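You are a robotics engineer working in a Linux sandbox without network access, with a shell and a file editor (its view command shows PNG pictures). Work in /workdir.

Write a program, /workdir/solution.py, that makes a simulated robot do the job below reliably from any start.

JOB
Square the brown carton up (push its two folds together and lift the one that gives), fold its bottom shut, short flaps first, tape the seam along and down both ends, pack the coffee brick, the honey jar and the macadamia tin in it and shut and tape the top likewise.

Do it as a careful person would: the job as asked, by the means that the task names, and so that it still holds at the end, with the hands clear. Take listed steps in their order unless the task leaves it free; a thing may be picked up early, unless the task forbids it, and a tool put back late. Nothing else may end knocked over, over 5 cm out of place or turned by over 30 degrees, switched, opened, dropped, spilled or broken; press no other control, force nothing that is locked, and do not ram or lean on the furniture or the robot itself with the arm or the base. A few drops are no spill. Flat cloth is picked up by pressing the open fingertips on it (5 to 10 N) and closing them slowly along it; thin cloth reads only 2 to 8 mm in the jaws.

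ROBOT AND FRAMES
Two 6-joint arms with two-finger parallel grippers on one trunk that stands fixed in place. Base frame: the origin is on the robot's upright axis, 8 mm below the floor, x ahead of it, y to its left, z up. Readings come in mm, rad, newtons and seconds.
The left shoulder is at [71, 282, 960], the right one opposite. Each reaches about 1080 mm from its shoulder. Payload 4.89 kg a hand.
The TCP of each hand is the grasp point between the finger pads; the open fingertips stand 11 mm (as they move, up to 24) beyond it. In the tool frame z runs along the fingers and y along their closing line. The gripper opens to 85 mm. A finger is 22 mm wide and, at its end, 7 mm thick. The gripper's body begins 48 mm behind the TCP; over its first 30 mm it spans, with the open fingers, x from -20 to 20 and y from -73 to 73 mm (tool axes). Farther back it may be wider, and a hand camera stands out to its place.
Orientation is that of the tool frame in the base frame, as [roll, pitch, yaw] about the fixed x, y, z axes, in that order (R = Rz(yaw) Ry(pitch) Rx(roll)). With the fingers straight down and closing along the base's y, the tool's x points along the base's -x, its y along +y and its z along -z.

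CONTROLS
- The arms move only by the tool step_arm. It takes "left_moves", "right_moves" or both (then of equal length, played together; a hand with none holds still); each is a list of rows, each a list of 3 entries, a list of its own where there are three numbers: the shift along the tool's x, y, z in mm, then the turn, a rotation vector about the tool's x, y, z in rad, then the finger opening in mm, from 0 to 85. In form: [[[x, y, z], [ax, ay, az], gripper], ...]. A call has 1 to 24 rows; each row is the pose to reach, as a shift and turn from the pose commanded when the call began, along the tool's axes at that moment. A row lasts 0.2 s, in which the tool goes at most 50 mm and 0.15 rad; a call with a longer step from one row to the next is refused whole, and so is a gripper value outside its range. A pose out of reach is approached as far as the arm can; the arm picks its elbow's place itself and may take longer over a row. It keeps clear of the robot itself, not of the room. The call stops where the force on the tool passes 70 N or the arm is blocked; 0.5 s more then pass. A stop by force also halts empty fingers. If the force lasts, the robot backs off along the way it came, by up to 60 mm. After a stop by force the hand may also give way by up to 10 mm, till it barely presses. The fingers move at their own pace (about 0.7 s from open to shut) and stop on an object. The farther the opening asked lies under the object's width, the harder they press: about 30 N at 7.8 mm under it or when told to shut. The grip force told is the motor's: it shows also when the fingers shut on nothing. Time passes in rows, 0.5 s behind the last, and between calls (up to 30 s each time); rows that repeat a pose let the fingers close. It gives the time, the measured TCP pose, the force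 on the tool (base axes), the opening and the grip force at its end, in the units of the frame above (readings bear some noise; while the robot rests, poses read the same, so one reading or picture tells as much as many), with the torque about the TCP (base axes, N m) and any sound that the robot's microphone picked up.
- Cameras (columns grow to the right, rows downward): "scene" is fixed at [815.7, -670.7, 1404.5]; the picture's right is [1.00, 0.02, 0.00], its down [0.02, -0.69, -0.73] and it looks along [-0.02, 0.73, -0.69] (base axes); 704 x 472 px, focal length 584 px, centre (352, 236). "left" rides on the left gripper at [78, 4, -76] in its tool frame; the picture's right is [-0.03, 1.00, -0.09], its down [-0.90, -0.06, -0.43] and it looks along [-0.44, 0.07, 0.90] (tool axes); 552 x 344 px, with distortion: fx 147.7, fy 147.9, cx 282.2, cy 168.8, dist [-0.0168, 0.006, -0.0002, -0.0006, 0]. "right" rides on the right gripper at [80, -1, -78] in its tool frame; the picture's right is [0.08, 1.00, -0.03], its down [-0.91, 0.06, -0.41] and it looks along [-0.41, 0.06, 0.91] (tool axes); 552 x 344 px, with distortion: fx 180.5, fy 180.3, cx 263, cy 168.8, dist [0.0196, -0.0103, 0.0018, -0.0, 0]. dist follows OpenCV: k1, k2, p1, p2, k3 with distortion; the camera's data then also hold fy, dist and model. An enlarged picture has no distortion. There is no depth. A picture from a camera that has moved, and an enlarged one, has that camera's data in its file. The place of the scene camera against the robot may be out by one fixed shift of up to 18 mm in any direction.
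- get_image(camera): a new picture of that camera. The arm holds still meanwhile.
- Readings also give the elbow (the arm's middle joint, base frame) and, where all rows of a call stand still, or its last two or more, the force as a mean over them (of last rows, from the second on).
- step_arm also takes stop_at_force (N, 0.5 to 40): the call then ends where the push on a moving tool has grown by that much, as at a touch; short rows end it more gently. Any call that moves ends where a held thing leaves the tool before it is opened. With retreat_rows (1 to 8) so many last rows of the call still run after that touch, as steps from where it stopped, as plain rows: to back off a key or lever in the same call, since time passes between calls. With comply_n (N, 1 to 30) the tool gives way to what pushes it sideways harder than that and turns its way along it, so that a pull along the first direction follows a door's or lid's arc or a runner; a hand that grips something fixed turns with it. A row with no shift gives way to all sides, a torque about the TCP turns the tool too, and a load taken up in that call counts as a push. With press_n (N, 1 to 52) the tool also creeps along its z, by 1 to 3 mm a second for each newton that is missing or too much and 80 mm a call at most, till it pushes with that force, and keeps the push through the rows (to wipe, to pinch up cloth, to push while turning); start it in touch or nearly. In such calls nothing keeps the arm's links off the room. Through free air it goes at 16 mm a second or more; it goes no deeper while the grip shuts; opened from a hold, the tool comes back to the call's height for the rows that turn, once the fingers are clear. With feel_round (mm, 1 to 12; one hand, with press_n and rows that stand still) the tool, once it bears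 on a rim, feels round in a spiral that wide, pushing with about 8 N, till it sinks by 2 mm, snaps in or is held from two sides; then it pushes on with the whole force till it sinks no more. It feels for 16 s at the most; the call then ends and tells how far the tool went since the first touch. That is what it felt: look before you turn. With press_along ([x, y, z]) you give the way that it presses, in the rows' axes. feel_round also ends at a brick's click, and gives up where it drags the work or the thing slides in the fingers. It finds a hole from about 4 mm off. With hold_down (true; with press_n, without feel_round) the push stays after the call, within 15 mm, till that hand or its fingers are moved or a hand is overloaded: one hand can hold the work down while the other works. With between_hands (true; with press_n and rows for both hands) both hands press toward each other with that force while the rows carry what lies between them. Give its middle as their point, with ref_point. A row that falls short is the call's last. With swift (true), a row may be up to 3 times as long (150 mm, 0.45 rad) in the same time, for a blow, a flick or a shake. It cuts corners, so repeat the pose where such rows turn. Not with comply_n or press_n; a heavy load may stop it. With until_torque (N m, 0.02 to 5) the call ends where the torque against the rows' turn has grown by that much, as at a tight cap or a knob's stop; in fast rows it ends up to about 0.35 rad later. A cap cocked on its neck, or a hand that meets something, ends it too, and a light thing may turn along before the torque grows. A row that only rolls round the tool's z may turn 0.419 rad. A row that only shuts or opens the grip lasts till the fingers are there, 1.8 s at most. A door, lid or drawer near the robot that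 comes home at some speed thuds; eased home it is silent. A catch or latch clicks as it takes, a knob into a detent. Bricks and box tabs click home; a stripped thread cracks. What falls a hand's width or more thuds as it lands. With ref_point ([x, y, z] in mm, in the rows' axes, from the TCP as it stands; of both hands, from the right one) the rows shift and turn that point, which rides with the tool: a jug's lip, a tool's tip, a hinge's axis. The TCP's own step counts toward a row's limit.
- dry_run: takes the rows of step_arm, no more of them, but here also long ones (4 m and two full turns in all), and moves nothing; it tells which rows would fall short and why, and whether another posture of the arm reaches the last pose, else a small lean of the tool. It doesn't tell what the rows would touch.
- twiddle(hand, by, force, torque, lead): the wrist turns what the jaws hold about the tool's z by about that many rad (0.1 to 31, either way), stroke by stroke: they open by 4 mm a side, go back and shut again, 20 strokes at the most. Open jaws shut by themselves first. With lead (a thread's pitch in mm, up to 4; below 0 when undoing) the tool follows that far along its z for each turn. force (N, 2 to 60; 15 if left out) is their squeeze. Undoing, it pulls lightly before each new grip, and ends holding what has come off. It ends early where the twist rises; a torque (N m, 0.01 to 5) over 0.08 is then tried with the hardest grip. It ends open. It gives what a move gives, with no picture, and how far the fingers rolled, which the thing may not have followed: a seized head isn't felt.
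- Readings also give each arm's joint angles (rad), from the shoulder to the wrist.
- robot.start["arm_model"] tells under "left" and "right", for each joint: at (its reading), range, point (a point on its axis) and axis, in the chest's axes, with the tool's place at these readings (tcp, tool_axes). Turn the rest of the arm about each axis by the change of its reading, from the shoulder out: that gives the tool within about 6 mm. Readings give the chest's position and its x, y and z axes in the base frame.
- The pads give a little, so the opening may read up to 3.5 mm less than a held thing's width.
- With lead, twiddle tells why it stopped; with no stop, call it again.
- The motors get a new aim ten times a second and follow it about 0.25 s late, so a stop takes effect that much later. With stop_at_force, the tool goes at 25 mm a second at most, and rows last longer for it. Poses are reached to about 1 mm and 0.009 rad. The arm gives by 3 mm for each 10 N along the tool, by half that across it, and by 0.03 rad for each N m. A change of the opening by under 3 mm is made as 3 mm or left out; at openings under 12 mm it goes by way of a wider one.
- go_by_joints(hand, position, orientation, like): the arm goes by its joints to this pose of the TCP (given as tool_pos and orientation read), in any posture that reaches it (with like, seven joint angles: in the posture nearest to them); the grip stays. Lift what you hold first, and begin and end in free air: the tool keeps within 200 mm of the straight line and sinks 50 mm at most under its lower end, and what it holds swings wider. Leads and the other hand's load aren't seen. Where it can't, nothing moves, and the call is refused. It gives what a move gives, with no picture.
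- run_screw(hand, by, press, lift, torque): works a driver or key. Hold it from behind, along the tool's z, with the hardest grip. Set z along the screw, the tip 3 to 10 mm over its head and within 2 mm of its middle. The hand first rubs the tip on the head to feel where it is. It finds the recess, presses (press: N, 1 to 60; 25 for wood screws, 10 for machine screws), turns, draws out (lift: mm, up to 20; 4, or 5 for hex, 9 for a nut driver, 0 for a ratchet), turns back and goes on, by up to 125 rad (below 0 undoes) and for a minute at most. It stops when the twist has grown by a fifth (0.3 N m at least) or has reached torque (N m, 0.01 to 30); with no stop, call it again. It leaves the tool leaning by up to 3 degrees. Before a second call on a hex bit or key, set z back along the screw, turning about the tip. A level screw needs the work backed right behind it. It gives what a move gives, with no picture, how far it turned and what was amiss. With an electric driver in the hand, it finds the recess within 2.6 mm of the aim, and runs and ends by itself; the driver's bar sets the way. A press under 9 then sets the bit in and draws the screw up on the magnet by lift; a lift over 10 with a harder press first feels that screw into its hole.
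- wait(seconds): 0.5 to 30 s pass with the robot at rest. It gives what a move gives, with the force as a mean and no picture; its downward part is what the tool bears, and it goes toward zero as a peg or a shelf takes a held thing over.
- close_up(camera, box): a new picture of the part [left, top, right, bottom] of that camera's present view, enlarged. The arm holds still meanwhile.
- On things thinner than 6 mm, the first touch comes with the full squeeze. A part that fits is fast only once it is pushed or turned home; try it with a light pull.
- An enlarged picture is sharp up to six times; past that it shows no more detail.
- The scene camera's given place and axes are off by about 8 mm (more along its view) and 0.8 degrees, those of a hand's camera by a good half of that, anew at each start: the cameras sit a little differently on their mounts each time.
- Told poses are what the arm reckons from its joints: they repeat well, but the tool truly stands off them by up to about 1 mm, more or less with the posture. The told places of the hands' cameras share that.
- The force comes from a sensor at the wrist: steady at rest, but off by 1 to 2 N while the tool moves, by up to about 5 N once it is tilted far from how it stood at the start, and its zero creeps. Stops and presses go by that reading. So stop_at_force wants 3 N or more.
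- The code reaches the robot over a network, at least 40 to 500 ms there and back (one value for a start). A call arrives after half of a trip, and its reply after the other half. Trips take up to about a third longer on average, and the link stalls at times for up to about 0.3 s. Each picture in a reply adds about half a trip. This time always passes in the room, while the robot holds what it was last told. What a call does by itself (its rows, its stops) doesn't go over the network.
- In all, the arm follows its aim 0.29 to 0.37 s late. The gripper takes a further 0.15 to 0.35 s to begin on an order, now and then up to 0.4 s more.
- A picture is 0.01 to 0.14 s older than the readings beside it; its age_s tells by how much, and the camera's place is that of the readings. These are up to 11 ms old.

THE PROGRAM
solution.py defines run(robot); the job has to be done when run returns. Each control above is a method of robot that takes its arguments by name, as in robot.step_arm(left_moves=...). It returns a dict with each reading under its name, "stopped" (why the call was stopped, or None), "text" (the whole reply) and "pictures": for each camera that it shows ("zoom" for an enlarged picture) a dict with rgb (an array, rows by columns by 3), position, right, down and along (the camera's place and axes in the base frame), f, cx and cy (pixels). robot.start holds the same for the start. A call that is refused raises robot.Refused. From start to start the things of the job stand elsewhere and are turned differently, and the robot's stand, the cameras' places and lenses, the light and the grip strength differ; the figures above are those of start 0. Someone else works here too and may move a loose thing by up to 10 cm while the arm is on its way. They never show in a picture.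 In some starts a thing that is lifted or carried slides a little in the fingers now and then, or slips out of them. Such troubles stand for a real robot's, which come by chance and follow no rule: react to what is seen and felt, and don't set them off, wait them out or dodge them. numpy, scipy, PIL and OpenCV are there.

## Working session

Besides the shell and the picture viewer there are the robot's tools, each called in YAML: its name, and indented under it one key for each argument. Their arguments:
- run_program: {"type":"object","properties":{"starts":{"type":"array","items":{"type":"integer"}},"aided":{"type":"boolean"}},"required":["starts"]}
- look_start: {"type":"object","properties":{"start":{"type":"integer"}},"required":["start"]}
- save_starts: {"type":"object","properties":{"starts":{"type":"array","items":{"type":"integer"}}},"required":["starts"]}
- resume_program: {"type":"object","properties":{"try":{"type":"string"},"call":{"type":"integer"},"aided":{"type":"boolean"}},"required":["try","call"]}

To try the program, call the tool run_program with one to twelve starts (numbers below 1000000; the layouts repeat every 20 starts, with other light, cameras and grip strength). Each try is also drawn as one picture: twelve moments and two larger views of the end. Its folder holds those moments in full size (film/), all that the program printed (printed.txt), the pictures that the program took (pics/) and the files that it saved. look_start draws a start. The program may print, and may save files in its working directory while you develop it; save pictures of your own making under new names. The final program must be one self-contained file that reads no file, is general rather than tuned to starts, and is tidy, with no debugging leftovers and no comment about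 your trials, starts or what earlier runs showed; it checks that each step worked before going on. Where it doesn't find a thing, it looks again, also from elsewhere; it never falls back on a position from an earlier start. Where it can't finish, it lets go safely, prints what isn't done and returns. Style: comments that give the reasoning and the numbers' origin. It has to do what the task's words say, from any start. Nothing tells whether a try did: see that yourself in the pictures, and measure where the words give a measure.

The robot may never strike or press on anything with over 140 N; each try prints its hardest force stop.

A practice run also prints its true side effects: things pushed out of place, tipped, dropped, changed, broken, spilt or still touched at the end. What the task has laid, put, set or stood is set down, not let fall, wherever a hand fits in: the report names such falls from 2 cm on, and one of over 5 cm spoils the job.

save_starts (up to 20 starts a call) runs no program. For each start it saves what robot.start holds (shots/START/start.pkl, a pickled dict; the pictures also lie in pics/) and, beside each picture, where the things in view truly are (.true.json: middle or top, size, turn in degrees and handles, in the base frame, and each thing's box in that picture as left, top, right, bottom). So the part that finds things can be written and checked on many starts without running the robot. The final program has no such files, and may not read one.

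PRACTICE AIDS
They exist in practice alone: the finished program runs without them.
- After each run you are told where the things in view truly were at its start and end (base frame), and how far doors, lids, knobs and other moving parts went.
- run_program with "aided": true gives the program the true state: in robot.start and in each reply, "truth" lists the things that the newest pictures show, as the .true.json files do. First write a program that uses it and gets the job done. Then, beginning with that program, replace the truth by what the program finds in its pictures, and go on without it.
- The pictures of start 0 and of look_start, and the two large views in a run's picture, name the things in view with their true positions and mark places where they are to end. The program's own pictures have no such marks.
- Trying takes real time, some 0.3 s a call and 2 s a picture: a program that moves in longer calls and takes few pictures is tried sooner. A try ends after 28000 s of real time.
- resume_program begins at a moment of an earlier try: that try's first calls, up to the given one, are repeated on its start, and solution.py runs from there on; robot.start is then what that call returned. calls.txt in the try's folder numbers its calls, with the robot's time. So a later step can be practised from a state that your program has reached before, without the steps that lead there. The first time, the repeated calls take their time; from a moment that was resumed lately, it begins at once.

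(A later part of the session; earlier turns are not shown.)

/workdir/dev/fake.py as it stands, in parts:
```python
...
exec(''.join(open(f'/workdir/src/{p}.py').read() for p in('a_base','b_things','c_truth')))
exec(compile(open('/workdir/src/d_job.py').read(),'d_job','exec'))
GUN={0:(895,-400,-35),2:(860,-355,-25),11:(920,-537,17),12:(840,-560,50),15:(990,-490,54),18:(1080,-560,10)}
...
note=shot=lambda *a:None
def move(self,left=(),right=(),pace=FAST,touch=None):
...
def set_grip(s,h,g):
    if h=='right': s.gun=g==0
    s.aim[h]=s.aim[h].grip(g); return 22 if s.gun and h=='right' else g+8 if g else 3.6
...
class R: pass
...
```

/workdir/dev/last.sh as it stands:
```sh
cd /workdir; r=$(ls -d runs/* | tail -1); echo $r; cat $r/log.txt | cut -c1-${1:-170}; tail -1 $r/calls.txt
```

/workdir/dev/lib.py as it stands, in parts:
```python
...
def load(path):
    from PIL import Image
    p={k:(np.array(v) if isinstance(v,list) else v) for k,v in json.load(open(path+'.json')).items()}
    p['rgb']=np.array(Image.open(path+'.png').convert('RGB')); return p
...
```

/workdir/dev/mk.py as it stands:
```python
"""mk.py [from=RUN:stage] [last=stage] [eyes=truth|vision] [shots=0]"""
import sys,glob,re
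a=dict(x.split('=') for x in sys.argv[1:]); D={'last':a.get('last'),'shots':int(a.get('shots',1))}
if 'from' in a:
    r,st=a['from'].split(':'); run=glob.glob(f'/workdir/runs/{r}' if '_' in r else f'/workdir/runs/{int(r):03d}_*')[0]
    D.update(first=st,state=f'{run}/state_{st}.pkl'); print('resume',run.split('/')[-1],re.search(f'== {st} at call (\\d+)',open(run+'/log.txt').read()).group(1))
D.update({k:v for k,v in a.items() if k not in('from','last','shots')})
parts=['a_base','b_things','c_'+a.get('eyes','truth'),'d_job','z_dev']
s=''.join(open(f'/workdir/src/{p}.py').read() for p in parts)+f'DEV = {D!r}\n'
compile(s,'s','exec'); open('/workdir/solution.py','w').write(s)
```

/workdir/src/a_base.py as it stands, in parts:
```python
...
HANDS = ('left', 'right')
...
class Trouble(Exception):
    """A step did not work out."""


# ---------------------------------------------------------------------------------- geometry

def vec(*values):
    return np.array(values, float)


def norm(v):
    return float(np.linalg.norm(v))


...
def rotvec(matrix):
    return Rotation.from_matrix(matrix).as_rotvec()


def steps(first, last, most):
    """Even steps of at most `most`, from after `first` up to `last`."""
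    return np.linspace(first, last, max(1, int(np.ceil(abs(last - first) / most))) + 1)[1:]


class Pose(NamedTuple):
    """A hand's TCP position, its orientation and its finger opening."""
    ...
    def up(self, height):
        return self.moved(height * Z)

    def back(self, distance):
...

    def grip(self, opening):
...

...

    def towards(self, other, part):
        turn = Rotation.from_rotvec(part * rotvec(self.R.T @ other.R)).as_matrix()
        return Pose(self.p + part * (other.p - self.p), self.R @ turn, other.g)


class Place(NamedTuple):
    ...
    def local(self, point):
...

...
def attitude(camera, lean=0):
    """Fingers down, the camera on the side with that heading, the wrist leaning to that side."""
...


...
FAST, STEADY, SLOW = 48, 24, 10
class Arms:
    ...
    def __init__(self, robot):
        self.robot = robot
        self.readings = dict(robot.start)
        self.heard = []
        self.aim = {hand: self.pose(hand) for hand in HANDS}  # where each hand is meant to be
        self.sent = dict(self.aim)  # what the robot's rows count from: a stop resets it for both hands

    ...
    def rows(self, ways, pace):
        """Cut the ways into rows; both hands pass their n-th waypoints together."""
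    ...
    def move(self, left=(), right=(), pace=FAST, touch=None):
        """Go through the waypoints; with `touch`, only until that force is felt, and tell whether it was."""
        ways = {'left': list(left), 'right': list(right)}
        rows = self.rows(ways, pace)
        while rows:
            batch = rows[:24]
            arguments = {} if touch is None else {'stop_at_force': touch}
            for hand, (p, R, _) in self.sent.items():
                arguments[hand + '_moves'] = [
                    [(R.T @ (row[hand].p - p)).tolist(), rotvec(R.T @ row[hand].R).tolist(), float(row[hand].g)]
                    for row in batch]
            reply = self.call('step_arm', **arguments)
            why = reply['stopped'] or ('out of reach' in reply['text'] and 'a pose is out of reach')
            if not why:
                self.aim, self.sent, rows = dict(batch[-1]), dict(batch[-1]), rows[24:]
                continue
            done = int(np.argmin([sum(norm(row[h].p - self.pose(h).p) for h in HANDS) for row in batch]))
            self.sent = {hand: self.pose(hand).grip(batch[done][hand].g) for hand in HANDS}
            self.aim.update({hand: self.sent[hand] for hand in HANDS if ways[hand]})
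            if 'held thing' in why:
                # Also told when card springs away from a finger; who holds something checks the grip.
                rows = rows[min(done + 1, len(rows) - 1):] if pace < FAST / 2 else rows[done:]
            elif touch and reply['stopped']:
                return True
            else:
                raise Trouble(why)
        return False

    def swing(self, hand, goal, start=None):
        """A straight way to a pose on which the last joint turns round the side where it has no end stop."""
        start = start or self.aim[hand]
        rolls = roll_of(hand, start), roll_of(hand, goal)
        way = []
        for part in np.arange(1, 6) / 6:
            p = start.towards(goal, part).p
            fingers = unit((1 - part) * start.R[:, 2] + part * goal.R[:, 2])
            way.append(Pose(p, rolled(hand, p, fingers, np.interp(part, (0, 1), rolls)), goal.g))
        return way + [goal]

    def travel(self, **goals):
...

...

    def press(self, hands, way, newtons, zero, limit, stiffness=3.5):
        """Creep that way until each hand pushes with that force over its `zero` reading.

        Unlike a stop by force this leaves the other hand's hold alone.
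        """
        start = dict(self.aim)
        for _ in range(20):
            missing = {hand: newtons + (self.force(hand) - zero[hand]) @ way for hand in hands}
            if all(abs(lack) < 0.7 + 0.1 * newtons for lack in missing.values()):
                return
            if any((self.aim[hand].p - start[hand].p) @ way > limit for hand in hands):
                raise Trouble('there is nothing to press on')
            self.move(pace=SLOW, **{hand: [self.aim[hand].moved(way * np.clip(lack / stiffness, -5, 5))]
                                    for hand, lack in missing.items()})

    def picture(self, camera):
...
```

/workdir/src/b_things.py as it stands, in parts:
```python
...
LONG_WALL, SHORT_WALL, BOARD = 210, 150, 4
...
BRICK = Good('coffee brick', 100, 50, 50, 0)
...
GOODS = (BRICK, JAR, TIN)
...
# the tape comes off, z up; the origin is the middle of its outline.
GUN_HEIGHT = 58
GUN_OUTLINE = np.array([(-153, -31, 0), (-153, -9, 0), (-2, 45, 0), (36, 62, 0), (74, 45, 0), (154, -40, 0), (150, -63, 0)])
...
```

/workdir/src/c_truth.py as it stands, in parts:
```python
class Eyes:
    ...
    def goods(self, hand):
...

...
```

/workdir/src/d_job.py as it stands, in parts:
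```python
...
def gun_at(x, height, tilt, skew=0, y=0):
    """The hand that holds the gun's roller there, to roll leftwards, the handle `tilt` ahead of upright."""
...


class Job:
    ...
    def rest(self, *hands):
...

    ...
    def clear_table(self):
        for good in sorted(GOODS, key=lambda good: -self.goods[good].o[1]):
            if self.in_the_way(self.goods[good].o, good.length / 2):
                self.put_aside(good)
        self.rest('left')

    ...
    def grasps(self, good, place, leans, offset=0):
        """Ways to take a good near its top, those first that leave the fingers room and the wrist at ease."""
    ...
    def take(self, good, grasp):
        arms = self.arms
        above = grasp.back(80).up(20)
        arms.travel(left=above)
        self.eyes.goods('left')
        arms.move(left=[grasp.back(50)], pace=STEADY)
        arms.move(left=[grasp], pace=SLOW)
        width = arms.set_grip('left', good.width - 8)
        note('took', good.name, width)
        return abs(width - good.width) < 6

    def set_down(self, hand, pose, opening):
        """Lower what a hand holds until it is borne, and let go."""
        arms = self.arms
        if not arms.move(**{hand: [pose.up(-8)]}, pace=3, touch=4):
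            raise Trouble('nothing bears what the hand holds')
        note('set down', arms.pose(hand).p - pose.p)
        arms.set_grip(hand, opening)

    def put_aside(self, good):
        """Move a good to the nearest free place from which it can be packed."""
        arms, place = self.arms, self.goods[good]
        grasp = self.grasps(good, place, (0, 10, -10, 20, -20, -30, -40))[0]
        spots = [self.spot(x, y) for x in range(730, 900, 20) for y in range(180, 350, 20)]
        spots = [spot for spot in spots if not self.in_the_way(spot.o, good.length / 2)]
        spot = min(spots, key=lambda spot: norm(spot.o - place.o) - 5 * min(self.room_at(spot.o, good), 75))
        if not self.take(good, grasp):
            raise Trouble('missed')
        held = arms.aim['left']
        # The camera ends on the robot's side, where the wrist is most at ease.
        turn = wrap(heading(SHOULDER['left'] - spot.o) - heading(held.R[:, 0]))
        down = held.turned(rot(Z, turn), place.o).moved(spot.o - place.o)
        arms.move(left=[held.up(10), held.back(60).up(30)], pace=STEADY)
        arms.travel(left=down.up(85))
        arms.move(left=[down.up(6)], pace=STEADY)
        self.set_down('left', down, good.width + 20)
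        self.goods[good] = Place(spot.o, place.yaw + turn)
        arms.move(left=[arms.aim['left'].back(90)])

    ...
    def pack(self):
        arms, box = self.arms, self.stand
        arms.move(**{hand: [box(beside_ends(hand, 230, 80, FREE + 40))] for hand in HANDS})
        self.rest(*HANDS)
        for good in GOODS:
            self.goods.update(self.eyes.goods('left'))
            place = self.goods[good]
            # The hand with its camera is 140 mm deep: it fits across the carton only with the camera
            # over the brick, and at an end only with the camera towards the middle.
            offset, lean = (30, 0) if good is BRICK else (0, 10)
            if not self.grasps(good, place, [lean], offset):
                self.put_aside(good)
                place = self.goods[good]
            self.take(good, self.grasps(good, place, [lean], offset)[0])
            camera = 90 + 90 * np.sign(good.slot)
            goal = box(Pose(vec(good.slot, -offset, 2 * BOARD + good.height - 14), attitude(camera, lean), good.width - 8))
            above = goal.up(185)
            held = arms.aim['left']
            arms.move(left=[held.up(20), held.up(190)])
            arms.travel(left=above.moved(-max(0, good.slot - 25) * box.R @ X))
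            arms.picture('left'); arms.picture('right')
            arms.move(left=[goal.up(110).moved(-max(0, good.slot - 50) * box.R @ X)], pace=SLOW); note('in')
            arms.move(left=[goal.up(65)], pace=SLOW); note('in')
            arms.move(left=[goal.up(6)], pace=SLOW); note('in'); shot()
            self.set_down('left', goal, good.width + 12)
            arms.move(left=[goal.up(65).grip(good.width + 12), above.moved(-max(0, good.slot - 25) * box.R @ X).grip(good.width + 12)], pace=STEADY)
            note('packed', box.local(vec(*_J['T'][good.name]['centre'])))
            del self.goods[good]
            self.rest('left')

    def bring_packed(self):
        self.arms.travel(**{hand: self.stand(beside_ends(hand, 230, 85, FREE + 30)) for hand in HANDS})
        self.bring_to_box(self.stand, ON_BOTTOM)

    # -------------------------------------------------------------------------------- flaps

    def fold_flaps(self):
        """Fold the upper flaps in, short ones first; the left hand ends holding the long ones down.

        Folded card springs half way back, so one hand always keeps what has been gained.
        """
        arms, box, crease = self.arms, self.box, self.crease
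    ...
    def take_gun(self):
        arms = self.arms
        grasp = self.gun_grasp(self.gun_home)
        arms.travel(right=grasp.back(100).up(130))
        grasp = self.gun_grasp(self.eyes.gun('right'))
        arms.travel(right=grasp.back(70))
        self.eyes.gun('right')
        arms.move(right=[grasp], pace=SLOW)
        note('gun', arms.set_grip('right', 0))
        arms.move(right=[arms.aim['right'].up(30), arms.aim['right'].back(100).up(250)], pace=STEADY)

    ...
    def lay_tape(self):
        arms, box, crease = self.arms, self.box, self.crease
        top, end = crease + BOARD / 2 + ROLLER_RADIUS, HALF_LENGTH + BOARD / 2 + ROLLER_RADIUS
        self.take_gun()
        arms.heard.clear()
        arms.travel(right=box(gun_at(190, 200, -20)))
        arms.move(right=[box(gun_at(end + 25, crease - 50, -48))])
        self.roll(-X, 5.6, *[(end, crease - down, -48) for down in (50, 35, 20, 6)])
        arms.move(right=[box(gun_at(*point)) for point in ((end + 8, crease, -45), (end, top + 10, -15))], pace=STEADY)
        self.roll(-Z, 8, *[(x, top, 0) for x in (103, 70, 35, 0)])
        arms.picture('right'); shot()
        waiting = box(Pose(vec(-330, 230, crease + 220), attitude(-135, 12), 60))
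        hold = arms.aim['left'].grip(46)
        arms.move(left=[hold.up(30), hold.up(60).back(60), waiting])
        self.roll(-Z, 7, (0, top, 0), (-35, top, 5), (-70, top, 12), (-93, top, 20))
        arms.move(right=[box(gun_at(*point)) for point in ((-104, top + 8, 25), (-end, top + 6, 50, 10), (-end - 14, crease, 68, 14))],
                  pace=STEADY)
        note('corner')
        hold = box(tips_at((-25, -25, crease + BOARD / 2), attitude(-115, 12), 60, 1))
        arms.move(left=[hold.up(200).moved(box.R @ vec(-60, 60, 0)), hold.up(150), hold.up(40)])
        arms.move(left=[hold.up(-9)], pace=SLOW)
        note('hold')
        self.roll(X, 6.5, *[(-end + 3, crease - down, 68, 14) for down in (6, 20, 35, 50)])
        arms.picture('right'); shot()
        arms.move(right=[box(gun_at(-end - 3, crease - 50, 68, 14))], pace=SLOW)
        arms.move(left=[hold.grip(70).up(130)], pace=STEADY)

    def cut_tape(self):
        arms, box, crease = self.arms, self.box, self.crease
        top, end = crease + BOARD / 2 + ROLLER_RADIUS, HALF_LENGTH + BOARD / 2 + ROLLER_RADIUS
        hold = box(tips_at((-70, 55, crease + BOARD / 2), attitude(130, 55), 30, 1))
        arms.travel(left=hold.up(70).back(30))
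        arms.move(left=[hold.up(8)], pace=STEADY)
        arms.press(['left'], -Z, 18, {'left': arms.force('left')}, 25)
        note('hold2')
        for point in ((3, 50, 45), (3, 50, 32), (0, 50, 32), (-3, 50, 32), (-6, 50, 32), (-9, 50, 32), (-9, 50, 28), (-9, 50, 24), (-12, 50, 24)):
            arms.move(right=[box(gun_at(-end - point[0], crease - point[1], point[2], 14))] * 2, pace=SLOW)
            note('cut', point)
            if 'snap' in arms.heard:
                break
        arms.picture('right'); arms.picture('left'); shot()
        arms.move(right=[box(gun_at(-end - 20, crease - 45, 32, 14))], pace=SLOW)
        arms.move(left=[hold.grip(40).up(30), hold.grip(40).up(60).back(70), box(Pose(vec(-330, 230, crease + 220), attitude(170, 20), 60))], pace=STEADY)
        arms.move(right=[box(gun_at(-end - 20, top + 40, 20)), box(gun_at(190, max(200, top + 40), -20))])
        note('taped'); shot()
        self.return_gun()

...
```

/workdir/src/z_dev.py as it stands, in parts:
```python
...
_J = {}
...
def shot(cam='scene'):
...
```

```bash
cd /workdir && python3 - <<'E'
s=open('src/a_base.py').read()
s=s.replace('''    """A step did not work out."""
''','''    """A step did not work out."""


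class Slipped(Trouble):
    """The fingers missed a thing or lost it."""
''')
s=s.replace('''        self.heard = []
''','''        self.heard = []
        self.holding = {}  # the least width of what each hand holds
''')
s=s.replace('''            if not why:
                self.aim, self.sent, rows = dict(batch[-1]), dict(batch[-1]), rows[24:]
                continue
            done = int(np.argmin([sum(norm(row[h].p - self.pose(h).p) for h in HANDS) for row in batch]))
            self.sent = {hand: self.pose(hand).grip(batch[done][hand].g) for hand in HANDS}
            self.aim.update({hand: self.sent[hand] for hand in HANDS if ways[hand]})
            if 'held thing' in why:
                # Also told when card springs away from a finger; who holds something checks the grip.
''','''            if not why:
                self.aim, self.sent, rows = dict(batch[-1]), dict(batch[-1]), rows[24:]
                self.check_holds()
                continue
            done = int(np.argmin([sum(row[h].distance(self.pose(h)) for h in HANDS) for row in batch]))
            self.sent = {hand: self.pose(hand).grip(batch[done][hand].g) for hand in HANDS}
            self.aim.update({hand: self.sent[hand] for hand in HANDS if ways[hand]})
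            self.check_holds()
            if 'held thing' in why:  # also told when a finger leaves card that it only pressed on
''')
s=s.replace('''    def swing(self''','''    def check_holds(self):
        for hand, width in list(self.holding.items()):
            if self.pose(hand).g < width:
                del self.holding[hand]
                raise Slipped(f'the {hand} hand is empty')

    def swing(self''')
s=s.replace('''    def press(self''','''    def grasp(self, hand, width, squeeze):
        """Shut the fingers by `squeeze` under a thing's width; from now on, losing it raises Slipped."""
        self.holding[hand] = width - 5  # the pads give up to 3.5 mm
        self.set_grip(hand, width - squeeze)

    def release(self, hand, opening):
        self.holding.pop(hand, None)
        self.set_grip(hand, opening)

    def press(self''')
s=s.replace('''    def towards(self, other, part):
        turn =''','''    def distance(self, other):
        return norm(other.p - self.p) + 200 * norm(rotvec(self.R.T @ other.R))

    def towards(self, other, part):
        turn =''')
open('src/a_base.py','w').write(s)

s=open('src/d_job.py').read()
s=s.replace('''        width = arms.set_grip('left', good.width - 8)
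        note('took', good.name, width)
        return abs(width - good.width) < 6
''','''        arms.grasp('left', good.width, 9)
        note('took', good.name, arms.pose('left').g)
        held = arms.aim['left']
        arms.move(left=[held.up(10), held.back(40).up(45)], pace=SLOW)
        return held

    def persist(self, action, *arguments):
        """Begin anew where a thing was missed or slipped from the fingers."""
        for _ in range(3):
            try:
                return action(*arguments)
            except Slipped as slip:
                print(f'{slip}: looking again')
        return action(*arguments)
''')
s=s.replace("        arms.set_grip(hand, opening)\n\n    def put_aside","        arms.release(hand, opening)\n\n    def put_aside")
s=s.replace('''        if not self.take(good, grasp):
            raise Trouble('missed')
        held = arms.aim['left']
''','''        held = self.take(good, grasp)
''').replace("        arms.move(left=[held.up(10), held.back(60).up(30)], pace=STEADY)\n","")
s=s.replace('''        arms, place = self.arms, self.goods[good]
        grasp =''','''        self.goods[good] = self.eyes.goods('left')[good]
        arms, place = self.arms, self.goods[good]
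        grasp =''')
s=s.replace('''                self.put_aside(good)
        self.rest('left')''','''                self.persist(self.put_aside, good)
        self.rest('left')''')
a=s.index("        for good in GOODS:\n            self.goods.update"); b=s.index("    def bring_packed")
s=s[:a]+'''        for good in GOODS:
            self.persist(self.pack_good, good)

    def pack_good(self, good):
        """Set a good in its slot: the brick across the middle, the jar and the tin at the ends.

        With its camera the hand is 155 mm deep.  It fits across the carton only when it leans towards
        the camera and holds the brick near one end, and it passes the flaps' edges turned half way.
        """
        arms, box = self.arms, self.stand
        self.goods[good] = self.eyes.goods('left')[good]
        offset, lean = (33, 19) if good is BRICK else (0, 15)
        if not self.grasps(good, self.goods[good], [lean], offset):
            self.put_aside(good)
        held = self.take(good, self.grasps(good, self.goods[good], [lean], offset)[0])

        def hand(x, y, lift, camera):
            return box(Pose(vec(x, y, 2 * BOARD + good.height - 14 + lift), attitude(camera, lean), held.g))

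        if good is BRICK:
            way = [hand(-30, -36, 195, 45), hand(-30, -36, 65, 45), hand(0, -50, 50, 90), hand(0, -50, 12, 90)]
        else:
            side = np.sign(good.slot)
            way = [hand(x, 0, lift, 90 + 90 * side) for x, lift in ((45 * side, 195), (50 * side, 110), (good.slot, 70), (good.slot, 16))]
        arms.move(left=[arms.aim['left'].up(way[0].p[2] - arms.aim['left'].p[2])], pace=STEADY)
        arms.travel(left=way[0])
        arms.picture('left'); arms.picture('right')
        for pose in way[1:]:
            arms.move(left=[pose], pace=SLOW); note('in')
        self.set_down('left', way[-1].up(-16), good.width + 10)
        arms.move(left=[pose.grip(good.width + 10) for pose in way[::-1]], pace=STEADY)
        arms.picture('left')
        note('packed', box.local(vec(*_J['T'][good.name]['centre'])))
        del self.goods[good]
        self.rest('left')

'''+s[b:]
s=s.replace("        note('gun', arms.set_grip('right', 0))\n","        arms.grasp('right', GUN_HANDLE, GUN_HANDLE)\n")
s=s.replace("        self.take_gun()\n","        self.persist(self.take_gun)\n")
s=s.replace("        arms.move(right=[arms.aim['right'].up(30), arms.aim['right'].back(100).up(250)], pace=STEADY)","        held = arms.aim['right']\n        arms.move(right=[held.up(50)], pace=SLOW)\n        arms.move(right=[held.back(100).up(250)], pace=STEADY)")
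open('src/d_job.py','w').write(s)
s=open('src/b_things.py').read()
s=s.replace("GUN_HEIGHT = 58","GUN_HEIGHT, GUN_HANDLE = 58, 22")
open('src/b_things.py','w').write(s)
E
python3 dev/fake.py 11; python3 dev/mk.py from=45:lay_tape
```

```text
11 t 657; 
stretch 1.03 pack_good:323l | 1.03 pack_good:328l | 1.03 pack_good:326l | 1 rest:57l | 0.986 take:125l
roll 178 pack_good:326l | 173 pack_good:328l | 160 pack_good:323l | 159 set_down:140l | 144 set_down:140r
table 14.2 by_the_ends:243l | 15.5 by_the_ends:243r | 26.8 square:228l | 26.8 square:231l | 26.8 square:234l
owncam 17.4 lay_tape:474r | 17.4 lay_tape:478r | 17.4 lay_tape:479r | 19.1 roll:449r | 19.1 roll:453r
gap 12.9 fold_flaps:381 grip-grip | 17.4 cut_tape:500 grip-roll | 18.4 cut_tape:495 grip-roll | 19.9 cut_tape:495 elbow-w3 | 20.2 cut_tape:501 grip-roll
resume 045_start11 110
```

resume_program:
  try: "045_start11"
  call: 110
  aided: true

```text
start 11: the program ran to its end; ended at 453 s after 117 calls; force stops 0; side effects: order coffee is still touched; picture: runs/049_start11/film.png
truly, at the start (base frame, mm): brown carton middle [839.0, -120.0, 734.0], turned -87.0 degrees; coffee brick middle [837.0, 145.0, 757.0], turned 69.0 degrees; brown carton inside top [794.0, -122.0, 811.0], turned -87.0 degrees; honey jar middle [736.0, 98.0, 765.0], turned -69.0 degrees; macadamia tin middle [984.0, 182.0, 761.0], turned 29.0 degrees; brown carton back bottom flap middle [758.0, -274.0, 743.0], turned to 0.0 degrees (shut 90.0, open 0.0); brown carton right bottom flap middle [764.0, -304.0, 737.0], turned to -0.0 degrees (shut 90.0, open 0.0); brown carton back wall middle [847.0, -270.0, 743.0], turned to 178.0 degrees (shut 90.0, open 0.0); brown carton front bottom flap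 middle [750.0, -125.0, 734.0], turned to 0.0 degrees (shut 90.0, open 0.0); brown carton right wall middle [848.0, -300.0, 737.0], turned to 2.0 degrees (shut 90.0, open 0.0); brown carton left bottom flap middle [753.0, -94.0, 740.0], turned to 0.0 degrees (shut 90.0, open 0.0); brown carton left wall middle [837.0, -90.0, 740.0], turned to 2.0 degrees (shut 90.0, open 0.0); brown carton right top flap middle [933.0, -295.0, 737.0], turned to -0.0 degrees (shut 90.0, open 0.0); brown carton back top flap middle [936.0, -265.0, 743.0], turned to 0.0 degrees (shut 90.0, open 0.0)
truly, at the end (base frame, mm): brown carton middle [868.0, -64.0, 785.0], turned -91.0 degrees; coffee brick middle [774.0, -33.0, 961.0], turned 118.0 degrees; honey jar middle [811.0, 340.0, 765.0], turned -67.0 degrees; macadamia tin middle [984.0, 182.0, 761.0], turned 29.0 degrees; brown carton left top flap middle [794.0, 46.0, 870.0], turned to 1.5 degrees (shut 90.0, open 0.0); brown carton back top flap middle [715.0, -56.0, 873.0], turned to 1.0 degrees (shut 90.0, open 0.0); brown carton front top flap middle [867.0, -64.0, 873.0], turned to 0.8 degrees (shut 90.0, open 0.0); brown carton right top flap middle [789.0, -166.0, 870.0], turned to 1.5 degrees (shut 90.0, open 0.0); brown carton left wall middle [794.0, 47.0, 785.0], turned to 91.4 degrees (shut 90.0, open 0.0); brown carton back wall middle [714.0, -56.0, 785.0], turned to 88.6 degrees (shut 90.0, open 0.0); brown carton left bottom flap middle [792.0, 8.0, 738.0], turned to 89.9 degrees (shut 90.0, open 0.0); brown carton back bottom flap middle [753.0, -57.0, 734.0], turned to 90.2 degrees (shut 90.0, open 0.0); brown carton right wall middle [788.0, -167.0, 785.0], turned to 91.4 degrees (shut 90.0, open 0.0); red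 tape gun middle [924.0, -539.0, 761.0], turned 18.0 degrees
truly, parts that move: brown carton back bottom flap turns from 90 (shut) to 0 (open) degrees: 0 at the start, 0 to 90.3 on the way, 90.2 at the end; brown carton right bottom flap turns from 90 (shut) to 0 (open) degrees: -0 at the start, -0 to 90 on the way, 89.9 at the end; brown carton back wall turns from 90 (shut) to 0 (open) degrees: 178 at the start, 88.5 to 178 on the way, 88.6 at the end; brown carton front bottom flap turns from 90 (shut) to 0 (open) degrees: 0 at the start, 0 to 90.3 on the way, 90.2 at the end; brown carton right wall turns from 90 (shut) to 0 (open) degrees: 2 at the start, 2 to 91.5 on the way, 91.4 at the end; brown carton left bottom flap turns from 90 (shut) to 0 (open) degrees: 0 at the start, 0 to 90 on the way, 89.9 at the end; brown carton left wall turns from 90 (shut) to 0 (open) degrees: 2 at the start, 2 to 91.5 on the way, 91.4 at the end; brown carton right top flap turns from 90 (shut) to 0 (open) degrees: -0 at the start, -0 to 3.3 on the way, 1.5 at the end
```

```bash
cd /workdir && sh dev/last.sh 150 | sed -n '/cut_tape at/,$p'
```

```text
== cut_tape at call 174 t=341.9
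181 hold2 | th92 b:90,90,90,90 t:0,?,1,1 box[  2   3 126] 1/90 L1,0,17 R-0,-3,-3
182 cut 3 50 45 | th92 b:90,90,90,90 t:0,?,1,1 box[  2   3 126] 1/90 L1,0,17 R-1,-3,-4
183 cut 3 50 32 | th92 b:90,90,90,90 t:0,?,1,1 box[  2   3 126] 1/90 L1,0,17 R-1,-3,-4
  [184]  ['heard: snap']
184 cut 0 50 32 | th92 b:90,90,90,90 t:0,?,1,1 box[  2   3 126] 1/90 L1,0,17 R-2,-2,-4
190 taped | th92 b:90,90,90,90 t:?,-0,?,? box[  2   3 126] 1/90 L0,0,0 R-1,1,-4
195 set down [1.5 0.3 2.2] |  L0,1,0 R0,-2,-2
== turn_over at call 197 t=386.7
202 clasped |  L-14,4,1 R13,-0,-2
206 released 80 |  L-0,0,1 R1,3,-1
209 clasped |  L-14,11,0 R12,-10,2
215 released 52 |  L-0,1,1 R1,4,-0
== pack at call 215 t=430.0
223 took coffee brick 49.5 | th91 b:90,90,90,90 t:2,2,1,? box[ 19 -35  52] -34/90 L-0,1,0 R1,1,-1
['left hand out of reach, approached as far as the arm can: row 18 (row 18: joint 3 at its end (1 is at the shoulder); short by 4.0 mm and 0.035 rad)'
FAIL Trouble('a pose is out of reach') ['pack:659', 'persist:492', 'pack_good:683', 'travel:270', 'move:249']
227 fail | th91 b:90,?,90,90 t:2,2,1,? box[ 19 -35  52] -34/90 L-0,0,-1 R0,1,-0
227 453.1 s get_image
```

```bash
cd /workdir && python3 - <<'E'
s=open('src/d_job.py').read()
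s=s.replace("[hand(-30, -36, 195, 45), hand(-30, -36, 65, 45), hand(0, -50, 50, 90), hand(0, -50, 12, 90)]","[hand(30, 36, 195, -135), hand(30, 36, 65, -135), hand(0, 50, 50, -90), hand(0, 50, 16, -90)]")
a=s.index("        for point in ((3, 50, 45), (3, 50, 32)"); b=s.index("        arms.picture('right'); arms.picture('left'); shot()")
s=s[:a]+'''        for gap in range(3, -16, -3):
            arms.move(right=[box(gun_at(-end - gap, crease - 50, 32, 14))] * 2, pace=SLOW)
            note('cut', gap)
            if 'snap' in arms.heard:
                break
'''+s[b:]
s=s.replace("        for gap in range(3,","        arms.move(right=[box(gun_at(-end - 3, crease - 50, tilt, 14)) for tilt in steps(68, 32, 6)], pace=STEADY)\n        for gap in range(0,")
open('src/d_job.py','w').write(s)
E
python3 dev/fake.py 11 | head -3; python3 dev/mk.py from=49:pack; grep -c "^  \[.*held" runs/049*/log.txt
```

```text
11 t 645; 
stretch 0.999 pack_good:323l | 0.999 pack_good:328l | 0.995 pack_good:326l | 0.986 take:125l | 0.985 fold_flaps:373r
roll 144 set_down:140r | 144 return_gun:440r | 144 take_gun:429r | 144 take_gun:432r | 144 return_gun:439r
resume 049_start11 215
0
```

```bash
cd /workdir && python3 - <<'E'
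s=open('src/d_job.py').read()
s=s.replace('''            side = np.sign(good.slot)
            way = [hand(x, 0, lift, 90 + 90 * side) for x, lift in ((45 * side, 195), (50 * side, 110), (good.slot, 70), (good.slot, 16))]
''','''            entry, camera = min(good.slot, 40), 180 * (good.slot > 0)
            way = [hand(x, 0, lift, camera) for x, lift in ((entry, 195), (entry, 110), (good.slot, 70), (good.slot, 16))]
''')
open('src/d_job.py','w').write(s)
E
python3 dev/fake.py 11 | head -2; python3 dev/mk.py from=49:pack
```

```text
11 t 644; 
stretch 0.987 pack_good:323l | 0.987 pack_good:328l | 0.986 take:125l | 0.985 fold_flaps:373r | 0.985 take:121l
resume 049_start11 215
```

resume_program:
  try: "049_start11"
  call: 215
  aided: true

```text
start 11: the program ran to its end; ended at 770 s after 182 calls; force stops 0; side effects: none; picture: runs/050_start11/film.png
truly, at the start (base frame, mm): brown carton middle [839.0, -120.0, 734.0], turned -87.0 degrees; coffee brick middle [837.0, 145.0, 757.0], turned 69.0 degrees; brown carton inside top [794.0, -122.0, 811.0], turned -87.0 degrees; honey jar middle [736.0, 98.0, 765.0], turned -69.0 degrees; macadamia tin middle [984.0, 182.0, 761.0], turned 29.0 degrees; brown carton back bottom flap middle [758.0, -274.0, 743.0], turned to 0.0 degrees (shut 90.0, open 0.0); brown carton right bottom flap middle [764.0, -304.0, 737.0], turned to -0.0 degrees (shut 90.0, open 0.0); brown carton back wall middle [847.0, -270.0, 743.0], turned to 178.0 degrees (shut 90.0, open 0.0); brown carton front bottom flap middle [750.0, -125.0, 734.0], turned to 0.0 degrees (shut 90.0, open 0.0); brown carton right wall middle [848.0, -300.0, 737.0], turned to 2.0 degrees (shut 90.0, open 0.0); brown carton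 left bottom flap middle [753.0, -94.0, 740.0], turned to 0.0 degrees (shut 90.0, open 0.0); brown carton left wall middle [837.0, -90.0, 740.0], turned to 2.0 degrees (shut 90.0, open 0.0); brown carton right top flap middle [933.0, -295.0, 737.0], turned to -0.0 degrees (shut 90.0, open 0.0); brown carton back top flap middle [936.0, -265.0, 743.0], turned to 0.0 degrees (shut 90.0, open 0.0)
truly, at the end (base frame, mm): brown carton middle [878.0, 18.0, 785.0], turned -55.0 degrees; red tape gun middle [925.0, -538.0, 761.0], turned 17.0 degrees; brown carton left top flap middle [773.0, 31.0, 831.0], turned to 90.0 degrees (shut 90.0, open 0.0); brown carton left wall middle [752.0, 63.0, 785.0], turned to 91.3 degrees (shut 90.0, open 0.0); brown carton front top flap middle [846.0, -4.0, 835.0], turned to 90.3 degrees (shut 90.0, open 0.0)
truly, parts that move: brown carton back bottom flap turns from 90 (shut) to 0 (open) degrees: 0 at the start, 0 to 90.3 on the way, 90 at the end; brown carton right bottom flap turns from 90 (shut) to 0 (open) degrees: -0 at the start, -0 to 90 on the way, 89.7 at the end; brown carton back wall turns from 90 (shut) to 0 (open) degrees: 178 at the start, 88.5 to 178 on the way, 88.7 at the end; brown carton front bottom flap turns from 90 (shut) to 0 (open) degrees: 0 at the start, 0 to 90.3 on the way, 90 at the end; brown carton right wall turns from 90 (shut) to 0 (open) degrees: 2 at the start, 2 to 91.5 on the way, 91.3 at the end; brown carton left bottom flap turns from 90 (shut) to 0 (open) degrees: 0 at the start, 0 to 90 on the way, 89.7 at the end; brown carton left wall turns from 90 (shut) to 0 (open) degrees: 2 at the start, 2 to 91.5 on the way, 91.3 at the end; brown carton right top flap turns from 90 (shut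) to 0 (open) degrees: -0 at the start, -0 to 90.9 on the way, 90 at the end
```

```bash
cd /workdir && sh dev/last.sh 150
```

```text
runs/050_start11
== pack at call 216 t=430.1
224 took coffee brick 50.4 | th91 b:90,90,90,90 t:2,1,1,1 box[ 19 -35  52] -35/90 L-0,1,3 R1,1,0
230 in | th91 b:90,90,90,90 t:2,1,1,1 box[ 19 -35  52] -35/90 L-0,1,-0 R1,1,0
231 in | th91 b:90,90,90,90 t:2,1,1,-0 box[ 15 -40  52] -32/90 L-0,0,-1 R1,1,0
232 in | th91 b:90,90,90,90 t:2,1,-0,-0 box[ 17 -39  52] -32/90 L-0,1,-2 R0,1,-0
233 set down [ -1.7 -13.6   0.9] | th91 b:90,90,90,90 t:2,1,-0,-0 box[ 17 -39  52] -32/90 L-1,1,1 R0,1,-0
236 packed [ 9.3 20.3 30.4] | th91 b:90,90,90,90 t:1,1,-1,-0 box[ 21 -32  52] -35/90 L-1,1,-0 R0,1,0
243 took honey jar 50.1 | th91 b:90,?,?,90 t:1,1,-1,-0 box[ 21 -32  52] -35/90 L-1,0,0 R0,2,-0
249 in | th91 b:90,90,90,90 t:1,1,-1,-0 box[ 21 -32  52] -35/90 L0,-0,-1 R0,0,0
250 in | th91 b:90,90,90,90 t:1,1,-1,-0 box[ 21 -32  52] -35/90 L-0,0,-1 R0,0,0
251 in | th91 b:90,90,90,90 t:1,1,-1,-0 box[ 21 -32  52] -35/90 L-0,-0,-2 R0,0,0
252 set down [-0.2 -0.6 -0.2] | th91 b:90,90,90,90 t:1,1,-1,-0 box[ 21 -32  52] -35/90 L-0,-0,-0 R0,0,-0
255 packed [66.1 -0.7 39.4] | th91 b:90,90,90,90 t:1,1,-1,-0 box[ 21 -32  52] -35/90 L-1,0,0 R0,0,-0
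262 took macadamia tin 54.0 | th91 b:90,?,?,90 t:1,1,-1,-0 box[ 21 -32  52] -35/90 L-0,1,0 R1,1,0
  [265] stopped in row 6 (left hand): the held thing left the tool; the commanded pose is now the measured o ['heard: thud']
the left hand is empty: looking again
271 took macadamia tin 56.4 | th91 b:90,90,?,90 t:5,1,-1,-0 box[ 33 -42  52] -35/90 L-0,2,2 R-0,1,-1
277 in | th91 b:90,90,90,90 t:-1,1,-1,-0 box[ 32 -41  52] -35/90 L1,0,1 R1,1,-0
278 in | th91 b:90,90,90,90 t:2,1,-1,-0 box[ 31 -40  52] -35/90 L-1,0,0 R0,1,-0
279 in | th91 b:90,90,90,90 t:1,1,-1,-0 box[ 31 -39  52] -35/90 L-0,0,1 R0,1,-0
280 set down [ 0.5 -0.3 16.2] | th91 b:90,90,90,90 t:0,1,-1,-0 box[ 31 -39  52] -35/90 L-0,0,2 R0,1,0
283 packed [-58.6  16.   34.4] | th91 b:90,90,90,90 t:2,1,-1,-0 box[ 31 -39  52] -35/90 L0,1,0 R0,1,-0
== bring_packed at call 284 t=556.8
288 clasped | th91 b:90,90,90,90 t:2,1,-1,-0 box[ 20 -34  52] -34/90 L-11,7,1 R12,-8,0
290 placed | th91 b:90,90,90,90 t:2,1,-1,-0 box[ 0  2 52] 1/90 L-0,0,0 R0,2,-0
== fold_flaps2 at call 290 t=571.0
293 A0 | th91 b:90,90,90,90 t:2,1,-1,-0 box[ 0  2 52] 1/90 L-1,1,-0 R0,1,0
294 A45 | th91 b:90,90,90,90 t:42,43,-1,-0 box[ 0  2 52] 1/90 L-4,2,2 R4,1,1
295 A left | th91 b:90,90,90,90 t:87,43,-1,-0 box[ 0  2 52] 1/90 L-3,1,4 R4,1,2
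296 A right | th91 b:90,90,90,90 t:90,90,-1,-0 box[ 0  2 52] 1/90 L-1,1,-0 R2,0,7
297 A held | th91 b:90,90,90,90 t:90,90,-1,-0 box[ 0  2 52] 1/90 L-1,1,-0 R1,0,6
300 B 3.6 | th91 b:90,90,90,90 t:91,91,-0,-0 box[ 0  2 52] 1/90 L-1,2,-0 R1,0,6
301 B62 | th91 b:90,90,90,90 t:91,91,58,-0 box[ 0  2 52] 2/90 L-0,2,1 R0,0,5
303 C0 | th91 b:90,90,90,90 t:87,88,58,-0 box[ 0  2 52] 1/90 L-1,3,-0 R-0,-1,0
304 C45 | th91 b:90,90,90,90 t:88,88,58,40 box[ 0  4 52] 1/90 L-1,9,-0 R-1,-7,2
305 C88 | th91 b:90,90,90,90 t:89,89,58,78 box[ 0  4 52] 1/90 L-1,8,-0 R-1,-4,8
307 C pressed | th91 b:90,90,90,90 t:90,90,58,90 box[ 0  3 52] 2/90 L-1,6,-1 R-4,-1,9
310 D0 | th91 b:90,90,90,90 t:90,90,32,90 box[ 0  3 52] 2/90 L-0,1,0 R-3,-1,10
311 D90 | th91 b:90,90,90,90 t:90,90,90,90 box[ 0  3 52] 2/90 L-2,1,20 R-3,0,9
312 held | th91 b:90,90,90,90 t:90,90,90,90 box[ 0  3 52] 2/90 L-2,1,20 R-0,-1,-0
== lay_tape2 at call 312 t=623.1
314 NOT IN TRUTH red tape gun | th91 b:90,90,90,90 t:90,90,90,90 box[ 0  3 52] 2/90 L-2,1,20 R-1,-2,0
327 121.5 54.0 -48 f 0.0 depth 1.3 rips 1 g 21.9 [ 0. -6.  2.] | th91 b:90,90,90,90 t:90,90,90,90 box[ 0  3 52] 2/90 L-2,1,20 R5,1,-4
329 121.5 69.0 -48 f 1.9 depth 3.2 rips 2 g 21.9 [ 1. -8.  0.] | th91 b:90,90,90,90 t:90,90,90,90 box[ 0  3 52] 2/90 L-2,1,20 R6,1,-4
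332 121.5 84.0 -48 f 3.5 depth 4.9 rips 2 g 21.9 [  1. -10.  -1.] | th91 b:90,90,90,90 t:90,90,90,90 box[ 0  3 52] 2/90 L-2,1,20 R6,1,-4
334 121.5 98.0 -48 f 4.0 depth 5.7 rips 3 g 21.9 [  0. -10.  -1.] | th91 b:90,90,90,90 t:90,90,90,90 box[ 0  3 52] 2/90 L-3,1,20 R6,1,-5
340 103 118.5 0 f 0.2 depth 4.5 rips 4 g 21.9 [1. 1. 0.] | th91 b:90,90,90,90 t:90,90,90,90 box[ 0  3 52] 2/90 L-2,1,20 R1,-1,3
341 70 118.5 0 f 7.5 depth 4.5 rips 5 g 21.9 [ 1.  0. -0.] | th91 b:90,90,90,90 t:90,90,90,90 box[ 0  3 52] 2/90 L-2,2,20 R1,-2,4
343 35 118.5 0 f 6.3 depth 5.4 rips 6 g 21.9 [2. 1. 0.] | th91 b:90,90,90,90 t:90,90,90,90 box[ 0  3 52] 2/90 L-1,1,20 R1,-2,4
344 0 118.5 0 f 9.0 depth 5.4 rips 7 g 21.9 [ 2.  1. -0.] | th91 b:90,90,90,90 t:90,90,90,90 box[ 0  3 52] 2/90 L-1,1,20 R1,-1,5
353 0 118.5 0 f 0.2 depth 4.3 rips 7 g 21.9 [ 2.  0. -1.] | th91 b:?,90,90,90 t:90,90,90,90 box[ 0  3 52] 2/90 L-0,0,-0 R-0,-1,3
354 -35 118.5 5 f 7.9 depth 4.3 rips 8 g 21.9 [2. 0. 1.] | th91 b:90,?,90,90 t:90,90,90,90 box[ 0  3 52] 2/90 L-0,1,0 R1,-2,4
356 -70 118.5 12 f 8.8 depth 3.4 rips 10 g 21.9 [ 2. -1.  0.] | th91 b:90,?,90,90 t:90,90,90,90 box[ 0  3 52] 2/90 L-0,1,0 R1,-2,4
357 -93 118.5 20 f 7.4 depth 3.4 rips 11 g 21.9 [ 4. -3.  1.] | th91 b:90,?,90,90 t:90,90,90,90 box[ 0  3 52] 2/90 L-0,1,-0 R1,-3,3
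358 corner | th91 b:90,90,90,90 t:90,90,90,90 box[ 0  3 52] 2/90 L-0,1,0 R0,-4,-3
360 hold | th91 b:90,?,90,90 t:90,90,90,90 box[ 0  3 52] 2/90 L-3,-0,11 R-1,-4,-4
366 -118.5 98.0 68 14 f -0.1 depth 1.5 rips 12 g 21.9 [0. 8. 3.] | th91 b:90,?,90,90 t:90,90,90,90 box[ 1  3 52] 2/90 L-2,0,11 R-7,-4,-3
368 -118.5 84.0 68 14 f 5.0 depth 2.2 rips 13 g 21.9 [-0.  8.  4.] | th91 b:90,?,90,90 t:90,90,90,90 box[ 1  3 52] 2/90 L-2,0,11 R-6,-4,-2
370 -118.5 69.0 68 14 f 4.8 depth 3.1 rips 14 g 21.9 [-0.  9.  3.] | th91 b:90,?,90,90 t:90,90,90,90 box[ 1  3 52] 2/90 L-1,1,11 R-8,-4,-2
  [371]  ['heard: snap, rip']
371 -118.5 54.0 68 14 f 5.2 depth 3.1 rips 15 g 21.9 [0. 8. 4.] | th91 b:90,?,90,90 t:90,90,90,90 box[ 1  3 52] 2/90 L-1,1,11 R-6,-4,-3
== cut_tape2 at call 375 t=729.6
382 hold2 | th91 b:90,90,90,90 t:90,90,90,90 box[ 1  3 52] 2/90 L-2,-2,17 R-0,-3,-3
  [383]  ['heard: snap']
384 cut 0 | th91 b:90,90,90,90 t:90,90,90,90 box[ 1  3 52] 2/90 L0,-1,18 R-5,-2,-2
390 taped | th91 b:?,?,?,? t:90,90,90,90 box[ 1  3 52] 2/90 L0,-0,-0 R-0,0,-4
395 set down [ 0.7 -0.2  0.1] | th91 b:?,?,?,? t:90,?,90,? c=[878, 18, 785] -55/90 L-1,1,1 R0,-2,-2
== end at call 397 t=770.4
397 770.4 s step_arm
```

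View /workdir/runs/050_start11/film.png

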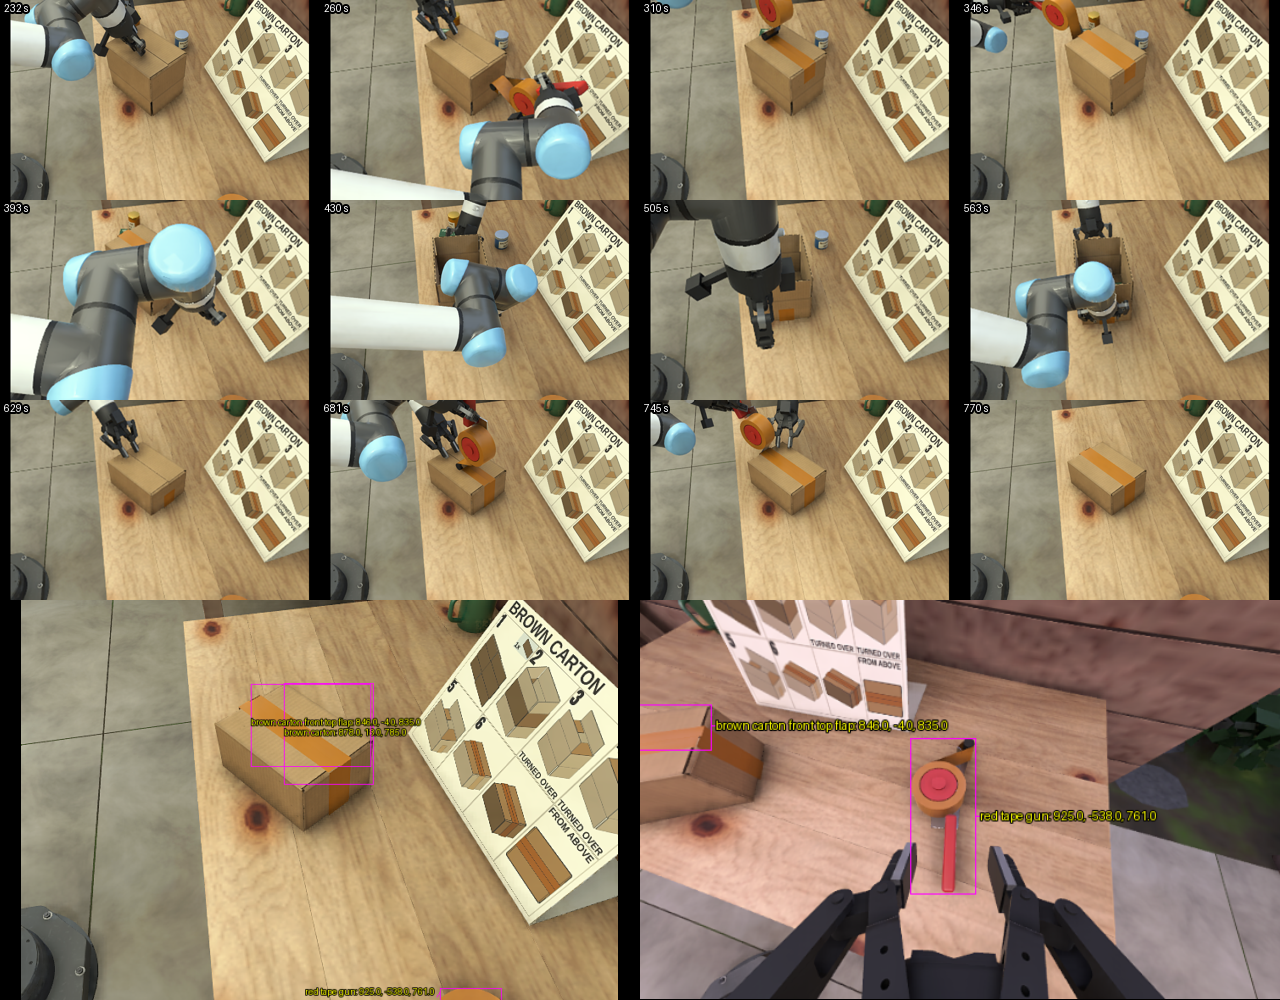

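```bash
cd /workdir && python3 - <<'E'
import pickle,glob,numpy as np,cv2
ims=[]
for f in sorted(glob.glob('runs/050_start11/pic*.pkl')):
    d=pickle.load(open(f,'rb')); n=int(f[-8:-4]); t=d['T']['macadamia tin']; print(n,d['cam'],t['centre'],t['tilt'],end='; ')
    if n in(228,235,260,266,275,283,372,385,386) : im=d['pic']['rgb'].copy(); cv2.putText(im,str(n),(3,15),0,.5,(255,255,0)); ims.append(cv2.resize(im,(460,287)))
while len(ims)%3: ims.append(ims[0]*0)
cv2.imwrite('view/a.png',np.vstack([np.hstack(ims[i:i+3]) for i in range(0,len(ims),3)])[...,::-1])
E
```

```text
216 scene [984.0, 182.0, 761.0] 0; 219 left [984.0, 182.0, 761.0] 0; 221 left [984.0, 182.0, 761.0] 0; 228 left [984.0, 182.0, 761.0] 0; 229 right [984.0, 182.0, 761.0] 0; 236 left [984.0, 182.0, 761.0] 0; 238 left [984.0, 182.0, 761.0] 0; 240 left [984.0, 182.0, 761.0] 0; 247 left [984.0, 182.0, 761.0] 0; 248 right [984.0, 182.0, 761.0] 0; 255 left [984.0, 182.0, 761.0] 0; 257 left [984.0, 182.0, 761.0] 0; 259 left [984.0, 182.0, 761.0] 0; 266 left [831.0, 102.0, 760.0] 89; 268 left [831.0, 102.0, 760.0] 89; 275 left [792.0, -5.0, 957.0] 101; 276 right [792.0, -5.0, 957.0] 101; 283 left [808.0, -2.0, 767.0] 90; 314 right [782.0, 41.0, 767.0] 90; 316 right [782.0, 41.0, 767.0] 90; 345 right [782.0, 41.0, 767.0] 90; 346 scene [782.0, 41.0, 767.0] 90; 372 right [783.0, 40.0, 767.0] 90; 373 scene [783.0, 40.0, 767.0] 90; 385 right [783.0, 40.0, 767.0] 90; 386 left [783.0, 40.0, 767.0] 90; 387 scene [783.0, 40.0, 767.0] 90; 391 scene [783.0, 40.0, 767.0] 90; 
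```

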